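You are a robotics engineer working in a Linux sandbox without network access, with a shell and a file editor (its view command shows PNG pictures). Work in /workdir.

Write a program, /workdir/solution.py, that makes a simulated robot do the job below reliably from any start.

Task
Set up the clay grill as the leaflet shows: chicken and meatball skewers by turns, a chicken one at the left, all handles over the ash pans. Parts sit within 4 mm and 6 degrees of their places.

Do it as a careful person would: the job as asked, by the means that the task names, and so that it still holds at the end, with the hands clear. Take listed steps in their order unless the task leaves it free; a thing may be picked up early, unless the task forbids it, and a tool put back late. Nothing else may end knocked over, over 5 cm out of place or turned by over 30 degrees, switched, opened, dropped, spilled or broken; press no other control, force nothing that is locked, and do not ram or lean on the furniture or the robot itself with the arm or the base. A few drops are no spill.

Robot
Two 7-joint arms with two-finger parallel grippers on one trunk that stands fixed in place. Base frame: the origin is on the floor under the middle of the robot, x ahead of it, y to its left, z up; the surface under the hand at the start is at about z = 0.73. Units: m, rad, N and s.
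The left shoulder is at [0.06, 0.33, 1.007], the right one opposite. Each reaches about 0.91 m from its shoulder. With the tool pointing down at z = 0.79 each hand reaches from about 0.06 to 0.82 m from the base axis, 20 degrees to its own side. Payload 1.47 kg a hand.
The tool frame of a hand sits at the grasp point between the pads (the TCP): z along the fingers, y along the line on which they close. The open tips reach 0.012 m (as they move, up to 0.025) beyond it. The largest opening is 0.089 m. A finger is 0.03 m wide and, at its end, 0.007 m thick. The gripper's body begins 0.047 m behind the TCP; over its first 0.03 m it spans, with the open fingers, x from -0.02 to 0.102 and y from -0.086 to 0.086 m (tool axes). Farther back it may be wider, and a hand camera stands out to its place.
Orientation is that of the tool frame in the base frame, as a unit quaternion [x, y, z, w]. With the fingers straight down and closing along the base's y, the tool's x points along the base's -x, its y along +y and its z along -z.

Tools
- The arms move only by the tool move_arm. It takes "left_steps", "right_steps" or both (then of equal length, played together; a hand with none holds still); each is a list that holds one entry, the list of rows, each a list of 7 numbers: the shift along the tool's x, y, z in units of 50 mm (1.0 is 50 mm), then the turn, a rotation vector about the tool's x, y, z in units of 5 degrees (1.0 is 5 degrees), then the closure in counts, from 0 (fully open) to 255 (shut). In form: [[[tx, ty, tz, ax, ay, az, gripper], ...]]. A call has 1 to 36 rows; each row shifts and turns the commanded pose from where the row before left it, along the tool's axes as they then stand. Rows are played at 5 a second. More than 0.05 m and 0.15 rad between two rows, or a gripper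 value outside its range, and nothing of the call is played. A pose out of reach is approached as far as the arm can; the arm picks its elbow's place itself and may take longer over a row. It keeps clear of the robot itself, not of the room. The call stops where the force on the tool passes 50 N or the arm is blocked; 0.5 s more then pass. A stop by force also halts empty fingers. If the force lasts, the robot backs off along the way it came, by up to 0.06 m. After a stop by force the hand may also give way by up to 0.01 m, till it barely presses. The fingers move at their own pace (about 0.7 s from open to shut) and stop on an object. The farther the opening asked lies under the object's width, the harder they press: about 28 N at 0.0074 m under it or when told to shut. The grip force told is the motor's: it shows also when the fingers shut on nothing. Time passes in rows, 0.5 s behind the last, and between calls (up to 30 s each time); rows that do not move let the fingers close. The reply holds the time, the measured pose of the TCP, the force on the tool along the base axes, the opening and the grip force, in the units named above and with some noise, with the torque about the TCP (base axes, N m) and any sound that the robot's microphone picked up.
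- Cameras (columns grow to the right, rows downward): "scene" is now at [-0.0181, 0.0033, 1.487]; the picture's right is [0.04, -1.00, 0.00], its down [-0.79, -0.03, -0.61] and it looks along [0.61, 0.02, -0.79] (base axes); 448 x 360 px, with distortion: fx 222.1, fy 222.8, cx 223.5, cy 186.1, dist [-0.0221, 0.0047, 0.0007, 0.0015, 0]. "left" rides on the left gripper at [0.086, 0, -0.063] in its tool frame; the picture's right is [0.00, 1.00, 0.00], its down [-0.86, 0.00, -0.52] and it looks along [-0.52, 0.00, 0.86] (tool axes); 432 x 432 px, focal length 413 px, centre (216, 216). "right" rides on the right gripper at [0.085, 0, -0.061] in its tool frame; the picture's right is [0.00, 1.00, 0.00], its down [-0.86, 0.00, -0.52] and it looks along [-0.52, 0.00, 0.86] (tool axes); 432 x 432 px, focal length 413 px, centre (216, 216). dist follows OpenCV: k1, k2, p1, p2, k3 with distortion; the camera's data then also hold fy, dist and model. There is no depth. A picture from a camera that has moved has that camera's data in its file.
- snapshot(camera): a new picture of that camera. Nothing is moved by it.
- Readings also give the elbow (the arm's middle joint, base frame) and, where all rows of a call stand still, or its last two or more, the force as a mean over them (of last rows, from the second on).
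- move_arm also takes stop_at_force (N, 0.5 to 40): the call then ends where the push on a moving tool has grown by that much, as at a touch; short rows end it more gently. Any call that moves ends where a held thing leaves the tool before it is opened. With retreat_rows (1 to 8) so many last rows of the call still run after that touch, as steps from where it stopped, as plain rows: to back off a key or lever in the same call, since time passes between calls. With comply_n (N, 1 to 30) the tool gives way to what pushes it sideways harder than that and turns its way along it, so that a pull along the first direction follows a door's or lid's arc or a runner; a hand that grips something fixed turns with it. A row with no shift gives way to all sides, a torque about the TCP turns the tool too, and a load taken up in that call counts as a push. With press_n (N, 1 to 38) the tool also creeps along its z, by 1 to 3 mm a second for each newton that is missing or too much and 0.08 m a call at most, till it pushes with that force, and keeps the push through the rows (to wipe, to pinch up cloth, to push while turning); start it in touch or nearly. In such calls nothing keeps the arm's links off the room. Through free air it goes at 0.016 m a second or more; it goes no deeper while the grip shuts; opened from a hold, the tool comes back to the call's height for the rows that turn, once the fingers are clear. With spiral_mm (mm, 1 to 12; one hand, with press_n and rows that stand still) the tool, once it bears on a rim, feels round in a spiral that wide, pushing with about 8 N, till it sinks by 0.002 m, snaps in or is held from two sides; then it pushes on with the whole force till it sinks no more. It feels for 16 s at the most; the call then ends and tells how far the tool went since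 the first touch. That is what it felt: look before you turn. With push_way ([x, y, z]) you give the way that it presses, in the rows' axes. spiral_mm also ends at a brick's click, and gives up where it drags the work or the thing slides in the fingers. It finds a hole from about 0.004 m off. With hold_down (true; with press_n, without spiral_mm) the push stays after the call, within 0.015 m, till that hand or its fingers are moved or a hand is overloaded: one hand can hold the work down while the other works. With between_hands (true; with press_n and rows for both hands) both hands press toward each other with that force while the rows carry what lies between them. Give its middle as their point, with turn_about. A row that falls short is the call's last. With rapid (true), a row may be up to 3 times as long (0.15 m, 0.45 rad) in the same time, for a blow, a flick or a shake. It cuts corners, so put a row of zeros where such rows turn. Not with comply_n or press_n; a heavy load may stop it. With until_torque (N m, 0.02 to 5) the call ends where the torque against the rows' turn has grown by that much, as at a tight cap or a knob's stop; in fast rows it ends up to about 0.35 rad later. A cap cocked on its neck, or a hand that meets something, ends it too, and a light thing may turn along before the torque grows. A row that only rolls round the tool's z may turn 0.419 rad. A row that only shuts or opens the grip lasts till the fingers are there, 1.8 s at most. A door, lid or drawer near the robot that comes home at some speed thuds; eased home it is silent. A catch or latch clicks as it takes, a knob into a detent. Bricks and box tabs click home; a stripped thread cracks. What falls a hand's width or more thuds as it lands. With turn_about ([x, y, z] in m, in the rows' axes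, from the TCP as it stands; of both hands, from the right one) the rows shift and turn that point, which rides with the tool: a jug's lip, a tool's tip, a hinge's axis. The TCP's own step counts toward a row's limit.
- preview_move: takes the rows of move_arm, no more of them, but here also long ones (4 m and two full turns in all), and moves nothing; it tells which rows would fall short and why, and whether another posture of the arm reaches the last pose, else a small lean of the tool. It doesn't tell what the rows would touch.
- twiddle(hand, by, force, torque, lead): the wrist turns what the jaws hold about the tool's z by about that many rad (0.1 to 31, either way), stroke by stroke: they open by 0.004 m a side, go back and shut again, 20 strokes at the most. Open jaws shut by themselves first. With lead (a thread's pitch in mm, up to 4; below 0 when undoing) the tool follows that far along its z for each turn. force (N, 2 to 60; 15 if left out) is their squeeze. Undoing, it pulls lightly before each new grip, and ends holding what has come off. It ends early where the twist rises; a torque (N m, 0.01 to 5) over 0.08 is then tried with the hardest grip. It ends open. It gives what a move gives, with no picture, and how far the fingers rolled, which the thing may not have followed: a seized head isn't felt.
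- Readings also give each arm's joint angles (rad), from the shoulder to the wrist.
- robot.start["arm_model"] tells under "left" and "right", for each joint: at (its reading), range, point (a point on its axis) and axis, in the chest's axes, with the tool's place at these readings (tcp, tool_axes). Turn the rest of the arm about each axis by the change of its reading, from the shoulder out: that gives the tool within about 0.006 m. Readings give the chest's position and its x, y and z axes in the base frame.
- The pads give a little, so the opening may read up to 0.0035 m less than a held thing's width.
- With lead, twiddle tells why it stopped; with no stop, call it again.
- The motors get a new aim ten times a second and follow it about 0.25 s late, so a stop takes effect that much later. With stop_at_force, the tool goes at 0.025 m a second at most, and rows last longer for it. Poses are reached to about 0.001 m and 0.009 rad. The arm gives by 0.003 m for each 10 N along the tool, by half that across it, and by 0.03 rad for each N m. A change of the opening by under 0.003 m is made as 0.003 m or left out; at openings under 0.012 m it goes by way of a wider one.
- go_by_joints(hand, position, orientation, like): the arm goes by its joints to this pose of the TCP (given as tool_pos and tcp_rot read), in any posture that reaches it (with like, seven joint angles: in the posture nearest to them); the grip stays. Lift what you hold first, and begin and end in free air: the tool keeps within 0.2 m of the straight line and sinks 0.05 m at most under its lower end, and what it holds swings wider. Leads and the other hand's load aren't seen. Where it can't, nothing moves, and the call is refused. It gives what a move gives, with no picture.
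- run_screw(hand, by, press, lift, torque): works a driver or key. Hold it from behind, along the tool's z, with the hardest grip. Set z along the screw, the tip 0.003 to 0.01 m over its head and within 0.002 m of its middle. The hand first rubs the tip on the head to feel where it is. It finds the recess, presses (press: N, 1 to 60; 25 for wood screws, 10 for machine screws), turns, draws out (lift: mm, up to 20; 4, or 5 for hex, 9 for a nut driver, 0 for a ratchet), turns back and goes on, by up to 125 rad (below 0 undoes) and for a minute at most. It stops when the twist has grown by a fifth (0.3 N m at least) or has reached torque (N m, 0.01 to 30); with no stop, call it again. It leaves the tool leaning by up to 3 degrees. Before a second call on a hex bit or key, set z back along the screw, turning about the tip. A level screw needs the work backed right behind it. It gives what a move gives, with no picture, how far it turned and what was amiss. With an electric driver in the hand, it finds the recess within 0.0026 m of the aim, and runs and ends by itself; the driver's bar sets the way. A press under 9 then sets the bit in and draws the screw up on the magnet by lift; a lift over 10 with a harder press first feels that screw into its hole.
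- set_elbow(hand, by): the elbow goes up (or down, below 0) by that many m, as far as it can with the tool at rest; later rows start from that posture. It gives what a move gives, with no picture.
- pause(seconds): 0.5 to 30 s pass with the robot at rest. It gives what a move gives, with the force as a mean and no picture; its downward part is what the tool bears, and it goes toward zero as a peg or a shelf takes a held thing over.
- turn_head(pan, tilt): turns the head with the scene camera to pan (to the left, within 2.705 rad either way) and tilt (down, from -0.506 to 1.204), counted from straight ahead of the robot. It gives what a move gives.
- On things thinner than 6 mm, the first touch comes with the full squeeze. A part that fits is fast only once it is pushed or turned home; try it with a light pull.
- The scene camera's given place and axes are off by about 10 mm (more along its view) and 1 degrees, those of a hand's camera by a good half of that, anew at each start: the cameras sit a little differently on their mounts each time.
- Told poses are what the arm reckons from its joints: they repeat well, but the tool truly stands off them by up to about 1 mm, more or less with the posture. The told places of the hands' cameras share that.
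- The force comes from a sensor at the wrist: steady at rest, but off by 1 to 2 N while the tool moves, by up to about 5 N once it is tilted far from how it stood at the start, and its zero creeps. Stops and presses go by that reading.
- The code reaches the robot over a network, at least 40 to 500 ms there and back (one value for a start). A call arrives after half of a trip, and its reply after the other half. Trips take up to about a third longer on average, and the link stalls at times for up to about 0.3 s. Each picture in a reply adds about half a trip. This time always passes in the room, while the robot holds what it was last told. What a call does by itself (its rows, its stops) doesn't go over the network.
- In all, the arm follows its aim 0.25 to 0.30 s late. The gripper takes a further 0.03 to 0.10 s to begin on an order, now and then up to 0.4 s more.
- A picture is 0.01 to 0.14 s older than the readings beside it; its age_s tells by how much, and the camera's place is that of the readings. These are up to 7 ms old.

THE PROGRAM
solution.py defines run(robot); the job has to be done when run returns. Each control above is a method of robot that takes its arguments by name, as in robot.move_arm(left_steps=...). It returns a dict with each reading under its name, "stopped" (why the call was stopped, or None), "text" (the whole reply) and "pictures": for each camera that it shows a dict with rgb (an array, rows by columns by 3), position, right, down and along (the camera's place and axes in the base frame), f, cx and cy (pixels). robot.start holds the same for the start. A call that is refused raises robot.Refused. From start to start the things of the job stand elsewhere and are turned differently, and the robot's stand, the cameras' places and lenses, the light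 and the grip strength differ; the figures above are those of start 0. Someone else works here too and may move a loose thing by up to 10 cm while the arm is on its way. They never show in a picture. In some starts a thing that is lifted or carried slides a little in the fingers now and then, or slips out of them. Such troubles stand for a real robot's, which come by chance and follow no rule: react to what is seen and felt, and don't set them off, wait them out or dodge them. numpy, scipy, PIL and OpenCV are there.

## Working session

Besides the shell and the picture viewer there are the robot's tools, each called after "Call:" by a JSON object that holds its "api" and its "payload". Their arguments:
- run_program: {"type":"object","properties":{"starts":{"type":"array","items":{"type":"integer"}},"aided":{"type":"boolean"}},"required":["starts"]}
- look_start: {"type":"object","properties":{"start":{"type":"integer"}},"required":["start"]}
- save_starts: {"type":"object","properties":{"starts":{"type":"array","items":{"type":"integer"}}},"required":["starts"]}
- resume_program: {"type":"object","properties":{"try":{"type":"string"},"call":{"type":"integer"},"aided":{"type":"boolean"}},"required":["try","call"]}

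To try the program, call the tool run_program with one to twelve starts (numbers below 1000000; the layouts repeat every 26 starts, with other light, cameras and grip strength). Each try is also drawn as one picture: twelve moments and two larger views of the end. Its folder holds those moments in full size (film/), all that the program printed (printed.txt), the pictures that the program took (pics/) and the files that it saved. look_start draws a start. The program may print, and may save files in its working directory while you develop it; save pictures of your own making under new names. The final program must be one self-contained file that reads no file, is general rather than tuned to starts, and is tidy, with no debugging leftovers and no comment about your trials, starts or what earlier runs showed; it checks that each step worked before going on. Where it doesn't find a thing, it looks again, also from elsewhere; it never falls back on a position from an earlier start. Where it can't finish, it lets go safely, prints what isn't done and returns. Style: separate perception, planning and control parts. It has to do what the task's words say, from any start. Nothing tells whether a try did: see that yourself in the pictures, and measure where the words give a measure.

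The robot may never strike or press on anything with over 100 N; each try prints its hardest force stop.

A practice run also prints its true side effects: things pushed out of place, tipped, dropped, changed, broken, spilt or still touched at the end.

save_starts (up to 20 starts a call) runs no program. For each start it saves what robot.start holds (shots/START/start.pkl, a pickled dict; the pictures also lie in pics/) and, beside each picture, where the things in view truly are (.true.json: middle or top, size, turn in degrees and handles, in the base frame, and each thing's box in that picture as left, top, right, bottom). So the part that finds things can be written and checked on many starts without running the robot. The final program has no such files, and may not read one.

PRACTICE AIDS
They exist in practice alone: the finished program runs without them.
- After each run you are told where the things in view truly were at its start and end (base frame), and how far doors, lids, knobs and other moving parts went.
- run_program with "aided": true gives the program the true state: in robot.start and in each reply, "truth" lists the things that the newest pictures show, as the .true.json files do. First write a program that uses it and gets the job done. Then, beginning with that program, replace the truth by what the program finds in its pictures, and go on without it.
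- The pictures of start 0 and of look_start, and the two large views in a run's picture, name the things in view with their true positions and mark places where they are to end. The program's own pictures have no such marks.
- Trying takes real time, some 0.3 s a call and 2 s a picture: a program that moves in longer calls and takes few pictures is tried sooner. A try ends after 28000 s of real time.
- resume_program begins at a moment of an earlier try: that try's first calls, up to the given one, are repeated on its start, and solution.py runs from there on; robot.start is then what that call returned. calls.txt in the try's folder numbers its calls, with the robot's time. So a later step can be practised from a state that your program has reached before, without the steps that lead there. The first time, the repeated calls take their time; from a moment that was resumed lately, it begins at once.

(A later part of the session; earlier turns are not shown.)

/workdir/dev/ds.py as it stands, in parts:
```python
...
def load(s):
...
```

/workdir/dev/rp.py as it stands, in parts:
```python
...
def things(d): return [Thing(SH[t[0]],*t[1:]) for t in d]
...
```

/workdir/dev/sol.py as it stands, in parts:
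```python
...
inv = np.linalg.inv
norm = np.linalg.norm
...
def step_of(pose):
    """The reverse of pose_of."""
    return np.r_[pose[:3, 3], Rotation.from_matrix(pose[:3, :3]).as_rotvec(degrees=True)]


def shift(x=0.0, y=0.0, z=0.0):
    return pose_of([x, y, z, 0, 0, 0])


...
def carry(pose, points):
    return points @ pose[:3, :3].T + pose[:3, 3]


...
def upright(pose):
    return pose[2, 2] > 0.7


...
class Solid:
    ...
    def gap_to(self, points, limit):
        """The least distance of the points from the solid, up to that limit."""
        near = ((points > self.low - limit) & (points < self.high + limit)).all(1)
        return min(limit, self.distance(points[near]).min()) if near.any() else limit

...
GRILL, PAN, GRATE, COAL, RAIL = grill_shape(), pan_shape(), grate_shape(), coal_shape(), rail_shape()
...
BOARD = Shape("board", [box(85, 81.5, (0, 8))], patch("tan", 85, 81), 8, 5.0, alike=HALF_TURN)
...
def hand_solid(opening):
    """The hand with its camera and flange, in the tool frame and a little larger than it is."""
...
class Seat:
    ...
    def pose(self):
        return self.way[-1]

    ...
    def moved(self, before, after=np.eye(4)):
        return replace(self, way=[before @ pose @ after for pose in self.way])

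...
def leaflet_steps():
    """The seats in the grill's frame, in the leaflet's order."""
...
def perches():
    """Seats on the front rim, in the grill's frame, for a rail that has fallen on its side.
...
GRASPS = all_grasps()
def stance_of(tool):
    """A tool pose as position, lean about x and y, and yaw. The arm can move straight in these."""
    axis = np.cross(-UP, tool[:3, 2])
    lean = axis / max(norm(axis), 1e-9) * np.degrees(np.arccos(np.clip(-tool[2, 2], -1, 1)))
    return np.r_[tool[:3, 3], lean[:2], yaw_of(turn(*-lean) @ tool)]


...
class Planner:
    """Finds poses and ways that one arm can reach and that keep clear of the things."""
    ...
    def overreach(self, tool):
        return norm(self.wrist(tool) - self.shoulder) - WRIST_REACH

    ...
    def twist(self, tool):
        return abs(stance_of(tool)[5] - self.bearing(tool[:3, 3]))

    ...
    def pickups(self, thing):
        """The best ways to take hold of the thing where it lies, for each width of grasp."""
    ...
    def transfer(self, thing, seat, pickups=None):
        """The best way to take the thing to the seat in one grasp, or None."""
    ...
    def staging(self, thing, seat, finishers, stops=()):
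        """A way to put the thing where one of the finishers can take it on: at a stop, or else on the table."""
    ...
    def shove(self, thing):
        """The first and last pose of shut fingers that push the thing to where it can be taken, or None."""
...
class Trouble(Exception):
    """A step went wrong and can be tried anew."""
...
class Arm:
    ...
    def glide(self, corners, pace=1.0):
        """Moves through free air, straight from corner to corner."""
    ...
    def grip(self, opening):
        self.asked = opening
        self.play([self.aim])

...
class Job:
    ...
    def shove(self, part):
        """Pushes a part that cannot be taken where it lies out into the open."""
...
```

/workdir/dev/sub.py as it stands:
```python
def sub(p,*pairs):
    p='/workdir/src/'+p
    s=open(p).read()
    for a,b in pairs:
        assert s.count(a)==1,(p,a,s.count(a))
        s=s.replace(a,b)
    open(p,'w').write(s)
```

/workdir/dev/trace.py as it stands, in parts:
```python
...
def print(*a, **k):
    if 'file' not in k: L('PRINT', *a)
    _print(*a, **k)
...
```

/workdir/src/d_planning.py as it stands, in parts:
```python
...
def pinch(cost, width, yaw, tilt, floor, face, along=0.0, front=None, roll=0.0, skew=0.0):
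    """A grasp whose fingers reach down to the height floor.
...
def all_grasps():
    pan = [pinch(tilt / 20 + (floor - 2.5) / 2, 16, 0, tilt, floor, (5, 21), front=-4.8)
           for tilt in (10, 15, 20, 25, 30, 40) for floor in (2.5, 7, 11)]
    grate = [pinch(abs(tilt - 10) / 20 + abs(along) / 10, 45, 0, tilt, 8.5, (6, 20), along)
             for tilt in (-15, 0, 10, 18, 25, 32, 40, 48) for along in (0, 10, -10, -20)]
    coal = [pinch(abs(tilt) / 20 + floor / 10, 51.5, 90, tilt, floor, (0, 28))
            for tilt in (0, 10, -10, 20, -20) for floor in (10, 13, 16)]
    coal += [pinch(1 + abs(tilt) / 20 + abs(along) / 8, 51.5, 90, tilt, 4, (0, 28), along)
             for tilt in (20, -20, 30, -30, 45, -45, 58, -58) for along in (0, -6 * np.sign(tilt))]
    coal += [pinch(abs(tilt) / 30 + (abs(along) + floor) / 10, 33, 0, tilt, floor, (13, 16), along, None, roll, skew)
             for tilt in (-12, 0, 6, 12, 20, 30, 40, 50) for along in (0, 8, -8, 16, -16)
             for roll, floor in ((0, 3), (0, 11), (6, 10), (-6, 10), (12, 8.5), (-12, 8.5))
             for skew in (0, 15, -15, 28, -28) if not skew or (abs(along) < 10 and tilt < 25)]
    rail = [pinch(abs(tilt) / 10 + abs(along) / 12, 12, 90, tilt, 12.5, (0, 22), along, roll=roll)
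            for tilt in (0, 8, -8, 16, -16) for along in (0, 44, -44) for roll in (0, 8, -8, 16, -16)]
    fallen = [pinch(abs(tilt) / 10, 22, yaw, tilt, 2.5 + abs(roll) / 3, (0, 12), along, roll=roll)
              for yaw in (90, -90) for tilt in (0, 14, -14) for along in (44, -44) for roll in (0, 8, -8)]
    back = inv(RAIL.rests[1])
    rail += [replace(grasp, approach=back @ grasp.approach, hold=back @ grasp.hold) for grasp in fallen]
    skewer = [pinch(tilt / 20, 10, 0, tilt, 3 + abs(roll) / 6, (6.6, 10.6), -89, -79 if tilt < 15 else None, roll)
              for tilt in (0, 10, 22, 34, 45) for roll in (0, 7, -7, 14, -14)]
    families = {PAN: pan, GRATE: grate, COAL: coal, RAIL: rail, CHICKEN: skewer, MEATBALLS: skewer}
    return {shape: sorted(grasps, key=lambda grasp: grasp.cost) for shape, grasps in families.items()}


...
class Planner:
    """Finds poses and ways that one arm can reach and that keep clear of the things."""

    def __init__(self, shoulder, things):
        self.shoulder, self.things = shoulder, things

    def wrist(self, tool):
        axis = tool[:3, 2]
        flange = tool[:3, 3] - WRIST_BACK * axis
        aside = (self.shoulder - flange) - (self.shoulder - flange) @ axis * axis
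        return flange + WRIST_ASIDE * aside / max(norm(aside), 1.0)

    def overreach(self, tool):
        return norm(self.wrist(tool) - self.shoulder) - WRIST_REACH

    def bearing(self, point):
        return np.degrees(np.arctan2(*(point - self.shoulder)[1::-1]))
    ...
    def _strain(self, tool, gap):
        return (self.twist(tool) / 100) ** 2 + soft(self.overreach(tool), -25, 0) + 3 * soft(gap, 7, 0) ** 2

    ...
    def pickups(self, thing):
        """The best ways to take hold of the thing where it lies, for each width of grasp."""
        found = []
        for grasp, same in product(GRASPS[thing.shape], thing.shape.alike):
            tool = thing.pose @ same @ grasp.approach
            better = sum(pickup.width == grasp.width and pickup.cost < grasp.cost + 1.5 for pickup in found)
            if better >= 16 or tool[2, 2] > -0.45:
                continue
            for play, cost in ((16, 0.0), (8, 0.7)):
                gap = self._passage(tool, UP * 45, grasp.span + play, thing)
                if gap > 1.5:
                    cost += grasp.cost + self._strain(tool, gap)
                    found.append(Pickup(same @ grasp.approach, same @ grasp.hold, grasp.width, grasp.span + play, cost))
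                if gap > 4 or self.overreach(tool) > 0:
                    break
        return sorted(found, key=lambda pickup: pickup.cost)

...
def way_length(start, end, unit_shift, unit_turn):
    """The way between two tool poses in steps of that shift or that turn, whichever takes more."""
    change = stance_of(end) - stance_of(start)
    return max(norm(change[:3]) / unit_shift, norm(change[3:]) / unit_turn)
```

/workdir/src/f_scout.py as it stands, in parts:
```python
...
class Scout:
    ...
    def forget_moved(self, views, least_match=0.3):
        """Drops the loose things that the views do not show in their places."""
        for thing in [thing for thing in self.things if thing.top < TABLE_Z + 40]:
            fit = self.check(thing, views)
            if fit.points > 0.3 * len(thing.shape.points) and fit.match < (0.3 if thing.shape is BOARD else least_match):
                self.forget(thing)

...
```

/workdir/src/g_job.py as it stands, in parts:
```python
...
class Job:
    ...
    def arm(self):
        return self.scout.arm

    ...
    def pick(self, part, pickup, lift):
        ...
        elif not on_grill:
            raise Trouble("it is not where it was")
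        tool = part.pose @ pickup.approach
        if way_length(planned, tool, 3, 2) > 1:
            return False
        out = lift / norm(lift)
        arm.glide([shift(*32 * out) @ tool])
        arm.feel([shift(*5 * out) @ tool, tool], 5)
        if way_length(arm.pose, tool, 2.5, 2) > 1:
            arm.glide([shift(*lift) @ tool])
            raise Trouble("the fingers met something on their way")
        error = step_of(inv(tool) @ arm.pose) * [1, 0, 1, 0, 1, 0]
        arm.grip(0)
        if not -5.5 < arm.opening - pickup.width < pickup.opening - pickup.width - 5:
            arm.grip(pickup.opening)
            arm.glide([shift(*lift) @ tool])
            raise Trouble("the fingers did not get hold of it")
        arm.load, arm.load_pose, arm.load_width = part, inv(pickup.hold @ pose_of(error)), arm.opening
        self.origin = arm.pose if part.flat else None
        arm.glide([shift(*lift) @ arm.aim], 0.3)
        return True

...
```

```bash
cd /workdir/dev; cat > t30.py <<'E'
from rp import *
import sys
from multiprocessing import Pool
def work(f):
    W,i=pickle.load(open(f,'rb'))
    if i is None: return f[7:-4]+' not found'
    T=things(W); r=T[i]; G=T[0].pose
    free=[s.moved(G) for s in leaflet_steps() if s.shape is r.shape]
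    free=[s for s in free if not any(t.shape is r.shape and t is not r and norm(t.middle-carry(s.pose,s.shape.middle))<15 for t in T)]
    seat=free[0]; pls=[Planner(np.array([60,s*330,1007.]),T) for s in (1,-1)]
    stops=[p.moved(G) for p in perches() if r.shape is RAIL and not upright(r.pose)]
    o=f"{f[7:-4]} {seat.name[:10]} {carry(inv(G),r.middle).round()} up{(r.pose[2,:2]*57).round()}"; t=time.time(); ok=False
    for pl in pls:
        pk=pl.pickups(r); tr=pk and (pl.transfer(r,seat) or pl.staging(r,seat,pls,stops))
        o+=f" | {len(pk)} "+(f"{tr.goal.name[:4]} {tr.cost:.1f} w{tr.pickup.width} {stance_of(r.pose@tr.pickup.approach)[3:].round()}" if tr else '-'); ok=ok or bool(tr)
    if not ok: o+=' SHOVE '+str([bool(pl.shove(r)) for pl in pls])
    return o+f' {time.time()-t:.0f}s'
if __name__=='__main__':
    fs=[f'/tmp/h_{a}.pkl' for a in sys.argv[1:]] or sorted(glob.glob('/tmp/h_*.pkl'))
    with Pool(2) as p:
        for l in p.imap(work,fs): print(l)
E
python3 t30.py
```

```text
56_19 left ash p [-169.   70.   27.] up[-11.   4.] | 16 left 0.8 w16 [ 3. -4. -8.] | 16 left 1.4 w16 [ 3. -4. -8.] 0s
56_31 right ash  [-139. -206.   31.] up[15. -1.] | 12 righ 3.3 w16 [ -4. -25.  -7.] | 12 righ 3.3 w16 [ -4. -25.  -7.] 0s
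56_44 right fire [ 213. -377.   11.] up[0. 0.] | 0 - | 16 righ 0.1 w45 [  0. -10.   0.] 0s
56_78 charcoal s [ 57. 191.  22.] up[1. 0.] | 0 - | 0 - SHOVE [False, False] 2s
56_93 charcoal s [ 138. -212.   18.] up[-7. -8.] | 0 - | 14 - SHOVE [False, True] 12s
57_29 right fire [  21. -117.  126.] up[-0.  0.] | 16 righ 0.2 w45 [  0. -10.   1.] | 16 righ 0.2 w45 [  0. -10.   1.] 0s
58_27 right ash  [-207.   90.   25.] up[-10.  -1.] | 16 righ 1.1 w16 [ 1. -5. 14.] | 16 righ 1.1 w16 [ 1. -5. 14.] 0s
58_38 left fire  [ 71. 365.  28.] up[  0. -17.] | 16 left 0.0 w45 [-14. -14.  16.] | 0 - 0s
59_25 right ash  [-189. -365.   25.] up[-1. 17.] | 12 righ 1.9 w16 [  8. -28. -22.] | 16 righ 0.9 w16 [ 11. -19. -20.] 0s
59_41 right fire [  80. -275.   15.] up[-5. -1.] | 0 - | 16 righ 0.1 w45 [ -2.  -5. -10.] 0s
59_56 charcoal s [ 63. 217.  14.] up[1. 0.] | 2 char 4.8 w51.5 [-10. -17. -33.] | 0 - 3s
60_19 left ash p [-63. 363.  20.] up[ 5. -1.] | 16 left 0.9 w16 [  5. -20.  17.] | 3 left 3.5 w16 [ 12. -44.  17.] 0s
60_32 right ash  [-135. -261.   34.] up[-1. -1.] | 16 righ 1.1 w16 [ -4. -13. -13.] | 16 righ 1.0 w16 [ -4. -13. -13.] 0s
60_345 rear rail [-22. -59. 119.] up[ 1. -5.] | 18 rear 2.0 w12 [ -5.  -1. -87.] | 16 rear 3.2 w12 [ 3. -1. 93.] 0s
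60_40 right fire [  82. -272.   35.] up[ -9. -14.] | 4 - | 16 righ 0.1 w45 [-14.  -2.   6.] 0s
60_43 not found
60_72 right fire [221. 260.  26.] up[-18.   0.] | 14 righ 1.5 w45 [  3. -13.  14.] | 0 - 0s
61_19 left ash p [-187.   65.   32.] up[-16.   2.] | 16 left 1.1 w16 [ 2.  1. -3.] | 16 left 1.2 w16 [ 2.  1. -3.] 0s
61_27 right ash  [-192.  -62.   26.] up[10. -7.] | 13 righ 4.0 w16 [  5. -21.  32.] | 13 righ 3.0 w16 [ 21. -46.  34.] 0s
61_36 right fire [  77. -227.   27.] up[ -1. -15.] | 0 - | 0 - SHOVE [False, False] 0s
61_53 charcoal s [ 46. 122. 128.] up[ 1. -0.] | 38 char 1.2 w33 [-0. -1. 11.] | 25 char 2.0 w33 [  4. -20.  11.] 0s
62_19 left ash p [-102.  195.   19.] up[7. 0.] | 12 left 3.1 w16 [  3. -16.   9.] | 12 left 3.4 w16 [  3. -16.   9.] 0s
62_34 left fire  [110. 255.  38.] up[0. 0.] | 16 left 0.0 w45 [  1. -10.   3.] | 0 - 0s
62_48 charcoal s [ 64. 184.  19.] up[-10.   0.] | 24 free 2.3 w33 [-30.  -2. -86.] | 0 - 1s
62_72 charcoal s [  47. -142.  129.] up[ 1. -0.] | 31 char 3.5 w51.5 [-20.   1. -94.] | 32 char 3.0 w51.5 [-0. -1. 86.] 1s
62_99 rear rail [-113. -165.   10.] up[-1. -0.] | 18 rear 4.4 w12 [ 16.  -0. -94.] | 18 rear 5.9 w12 [ 16.  -0. -94.] 1s
63_19 left ash p [-157.   69.   26.] up[-11.   1.] | 16 left 1.1 w16 [ 2. -4. 12.] | 16 left 1.1 w16 [ 2. -4. 12.] 0s
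63_27 right ash  [-170.  -64.   34.] up[0. 0.] | 16 righ 1.2 w16 [  2. -15.   7.] | 16 righ 1.0 w16 [  2. -15.   7.] 0s
63_36 right fire [ 111. -212.   27.] up[-7. 11.] | 0 - | 18 righ 0.6 w45 [13. -8. 13.] 0s
63_39 right fire [ 109. -210.   34.] up[-13.  11.] | 0 - | 17 righ 1.0 w45 [ 13. -10.   9.] 0s
63_71 right fire [170. 439.   9.] up[0. 0.] | 16 righ 0.3 w45 [ 5. -9. 27.] | 0 - 0s
```

```bash
cd /workdir/dev; cat > t31.py <<'E'
from rp import *
import sys
from collections import Counter
W,i=pickle.load(open(f'/tmp/h_{sys.argv[1]}.pkl','rb')); T=things(W); r=T[i]; pl=Planner(np.array([60,int(sys.argv[2])*330,1007.]),T)
rows=[]
for g,same in product(GRASPS[r.shape],r.shape.alike):
    tool=r.pose@same@g.approach
    if tool[2,2]>-0.45 or pl.twist(tool)>140: continue
    H=hand_solid(round(g.span+8))
    gaps={t.shape.name[:5]+str(k):min(t.shape.solid.gap_to(carry(inv(t.pose)@tool,H.frame_points),5),H.gap_to(carry(inv(tool),t.corners),5)) for k,t in enumerate(T) if t is not r}
    gaps['reach']=-pl.overreach(tool); gaps['floor']=carry(tool,H.frame_points)[:,2].min()-730
    rows.append((min(gaps.values()),g.width,stance_of(tool).round(),{k:round(float(v),1) for k,v in gaps.items() if v<2}))
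for q in sorted(rows,key=lambda q:-q[0])[:6]: print(*q[1:])
E
python3 t31.py 61_36 -1; python3 t31.py 56_78 1
```

```text
45 [ 732. -164.  778.  -16.    1.   -1.] {'grill0': 0.3}
45 [ 731. -163.  780.  -16.   -9.   -0.] {'grill0': -6.4}
45 [ 722. -163.  778.  -16.    1.   -1.] {'grill0': -6.4}
45 [ 721. -163.  780.  -16.   -9.   -0.] {'grill0': -6.4}
45 [ 712. -163.  778.  -16.    1.   -1.] {'grill0': -6.8}
45 [ 730. -163.  782.  -16.  -17.    1.] {'grill0': -7.8}
33 [705. 256. 774.   1.  13.  26.] {'grill0': 1.1, 'chick22': 1.0}
33 [706. 255. 771.   8.  11.  81.] {'grill0': -0.9, 'chick22': -0.4}
33 [702. 257. 776.  -5.  11.  26.] {'grill0': -0.3, 'chick22': -1.2}
33 [700. 249. 773.   7.   5.  82.] {'grill0': 0.4, 'chick22': -1.3}
33 [704. 255. 773.   7.   5.  82.] {'grill0': 0.7, 'chick22': -1.7}
33 [707. 261. 773. -10.  13.  83.] {'chick22': -1.7}
```

```bash
cd /workdir/dev; python3 - <<'E'
from sub import sub
sub('d_planning.py',
("""    grate = [pinch(abs(tilt - 10) / 20 + abs(along) / 10, 45, 0, tilt, 8.5, (6, 20), along)
             for tilt in (-15, 0, 10, 18, 25, 32, 40, 48) for along in (0, 10, -10, -20)]
""","""    grate = [pinch(abs(tilt - 10) / 20 + abs(along) / 10, 45, 0, tilt, 8.5 + abs(roll) / 2.5, (6, 20), along, roll=roll)
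             for tilt in (-15, 0, 10, 18, 25, 32, 40, 48) for along in (0, 10, -10, -20) for roll in (0, 7, -7)]
"""),
('''    """Finds poses and ways that one arm can reach and that keep clear of the things."""

    def __init__(self, shoulder, things):
        self.shoulder, self.things = shoulder, things
''','''    """Finds poses and ways that one arm can reach and that keep clear of the things.

    misses holds the tool poses at which a grasp has failed; other grasps are then preferred.
    """

    def __init__(self, shoulder, things):
        self.shoulder, self.things, self.misses = shoulder, things, []
'''),
("""((16, 0.0), (8, 0.7)):""","""((16, 0.0), (8, 0.7), (5, 2.5)):"""),
("""                    cost += grasp.cost + self._strain(tool, gap)
""","""                    cost += grasp.cost + self._strain(tool, gap)
                    cost += 3 * sum(way_length(tool, miss, 8, 9) < 1 for miss in self.misses)
"""))
sub('g_job.py',
("""        if way_length(arm.pose, tool, 2.5, 2) > 1:
            arm.glide([shift(*lift) @ tool])
            raise Trouble("the fingers met something on their way")
        error = step_of(inv(tool) @ arm.pose) * [1, 0, 1, 0, 1, 0]
        arm.grip(0)
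        if not -5.5 < arm.opening - pickup.width < pickup.opening - pickup.width - 5:
            arm.grip(pickup.opening)
            arm.glide([shift(*lift) @ tool])
            raise Trouble("the fingers did not get hold of it")
""","""        arrived = way_length(arm.pose, tool, 2.5, 2) <= 1
        error = step_of(inv(tool) @ arm.pose) * [1, 0, 1, 0, 1, 0]
        if arrived:
            arm.grip(0)
        if not (arrived and pickup.width - 5.5 < arm.opening < pickup.opening - 4):
            arm.planner.misses.append(tool)
            arm.grip(pickup.opening)
            arm.glide([shift(*lift) @ tool])
            raise Trouble("the fingers did not get hold of it" if arrived else "the fingers met something on their way")
"""))
E
python3 build.py >/dev/null; python3 t30.py 56_78 61_36 56_93 59_56 62_48 60_40 62_99
```

```text
56_78 charcoal s [ 57. 191.  22.] up[1. 0.] | 0 - | 0 - SHOVE [False, False] 3s
61_36 right fire [  77. -227.   27.] up[ -1. -15.] | 0 - | 3 righ 2.2 w45 [-9.  1. -2.] 1s
56_93 charcoal s [ 138. -212.   18.] up[-7. -8.] | 0 - | 14 - SHOVE [False, True] 13s
59_56 charcoal s [ 63. 217.  14.] up[1. 0.] | 3 char 4.8 w51.5 [-10. -17. -33.] | 0 - 5s
62_48 charcoal s [ 64. 184.  19.] up[-10.   0.] | 32 free 2.3 w33 [-30.  -2. -86.] | 0 - 2s
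60_40 right fire [  82. -272.   35.] up[ -9. -14.] | 13 righ 4.6 w45 [-15. -33.  13.] | 16 righ 0.1 w45 [-14.  -2.   6.] 0s
62_99 rear rail [-113. -165.   10.] up[-1. -0.] | 21 rear 4.4 w12 [ 16.  -0. -94.] | 22 rear 5.9 w12 [ 16.  -0. -94.] 1s
```

```bash
cd /workdir/dev; awk 'length>120{print FILENAME": "FNR": "length}' ../src/*.py; python3 - <<'E'
from sub import sub
sub('f_scout.py',
("""            if fit.points > 0.3 * len(thing.shape.points) and fit.match < (0.3 if thing.shape is BOARD else least_match):
""","""            in_view = fit.points > 0.3 * len(thing.shape.points)
            if in_view and fit.match < (0.3 if thing.shape is BOARD else least_match):
"""))
E
awk 'length>120{print FILENAME": "FNR": "length}' ../src/*.py; python3 build.py trace.py; rm -rf ../tmp/src_018; cp -r ../src ../tmp/src_018; cat ls.py | head -30
```

```text
../src/f_scout.py: 135: 121
import sys,re
# compact per-part summary of a traced run
for run in sys.argv[1:]:
    print('==',run); line=''
    for l in open(f'/workdir/runs/{run}/log.txt'):
        n=l[1:4].strip(); t=l[12:].strip().replace('-0.0','0').replace('0.0','0')
        if t.startswith('INSTALL'): print(line); line=f'#{n} '+re.sub(r' wall.*','',t[8:]).replace('charcoal stick','coal').replace(' skewer in notch','')
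        elif not line: continue
        elif t.startswith('plan'): m=re.search(r"'(\w)\w+', '(\w+)', 'cost (\S+) w (\S+)",t); line+=f' | {m[1]} {m[2][0]} c{m[3]} w{m[4]}' if m else ' | noplan'
        elif t.startswith('fit'):
            m=re.search(r'fit (\S+).* v(\d+) match=(\S+) step=\[(.*?)\]',t); s=[float(x) for x in m[4].split()]
            line+=f' {"G" if m[1]=="grill" else "v"+m[2]}:{int(float(m[3].split("/")[0])*100)}'+('' if float(m[3].split('/')[1])>0.5 else 'w'+m[3].split('/')[1][1:])+''+(f'({m[4]})' if max(map(abs,s))>1.5 else '')
        elif t.startswith('felt'):
            m=re.search(r'felt (\w*) \[(.*?)\]',t)
            if m[1] or max(abs(float(x)) for x in m[2].split())>1.3: line+=f' {"T" if m[1] else "f"}[{m[2]}]'
        elif t.startswith('FOUND'): line+=' '+re.sub(r"array|[()']",'',t)[:100]
        elif t.startswith('HUNT'): line+=' '+re.sub(r"array|[()']",'',t)[:130]
        elif t.startswith('PRINT'): line+=' !!'+t[6:].split(': ')[-1][:60]
        elif t.startswith('CHECK'):
            o=[float(x) for x in t.split('[')[1].strip(']').split()]
            if 'UNSEEN' in t or max(map(abs,o))>2: line+=' '+t
        elif 'STOP' in t and 'touch' not in t: line+=' STOP'+t.split('STOP')[1][:45].replace('hand): the','')
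        elif t.startswith('Traceback'): line+=' TRACEBACK'
    print(line)
```

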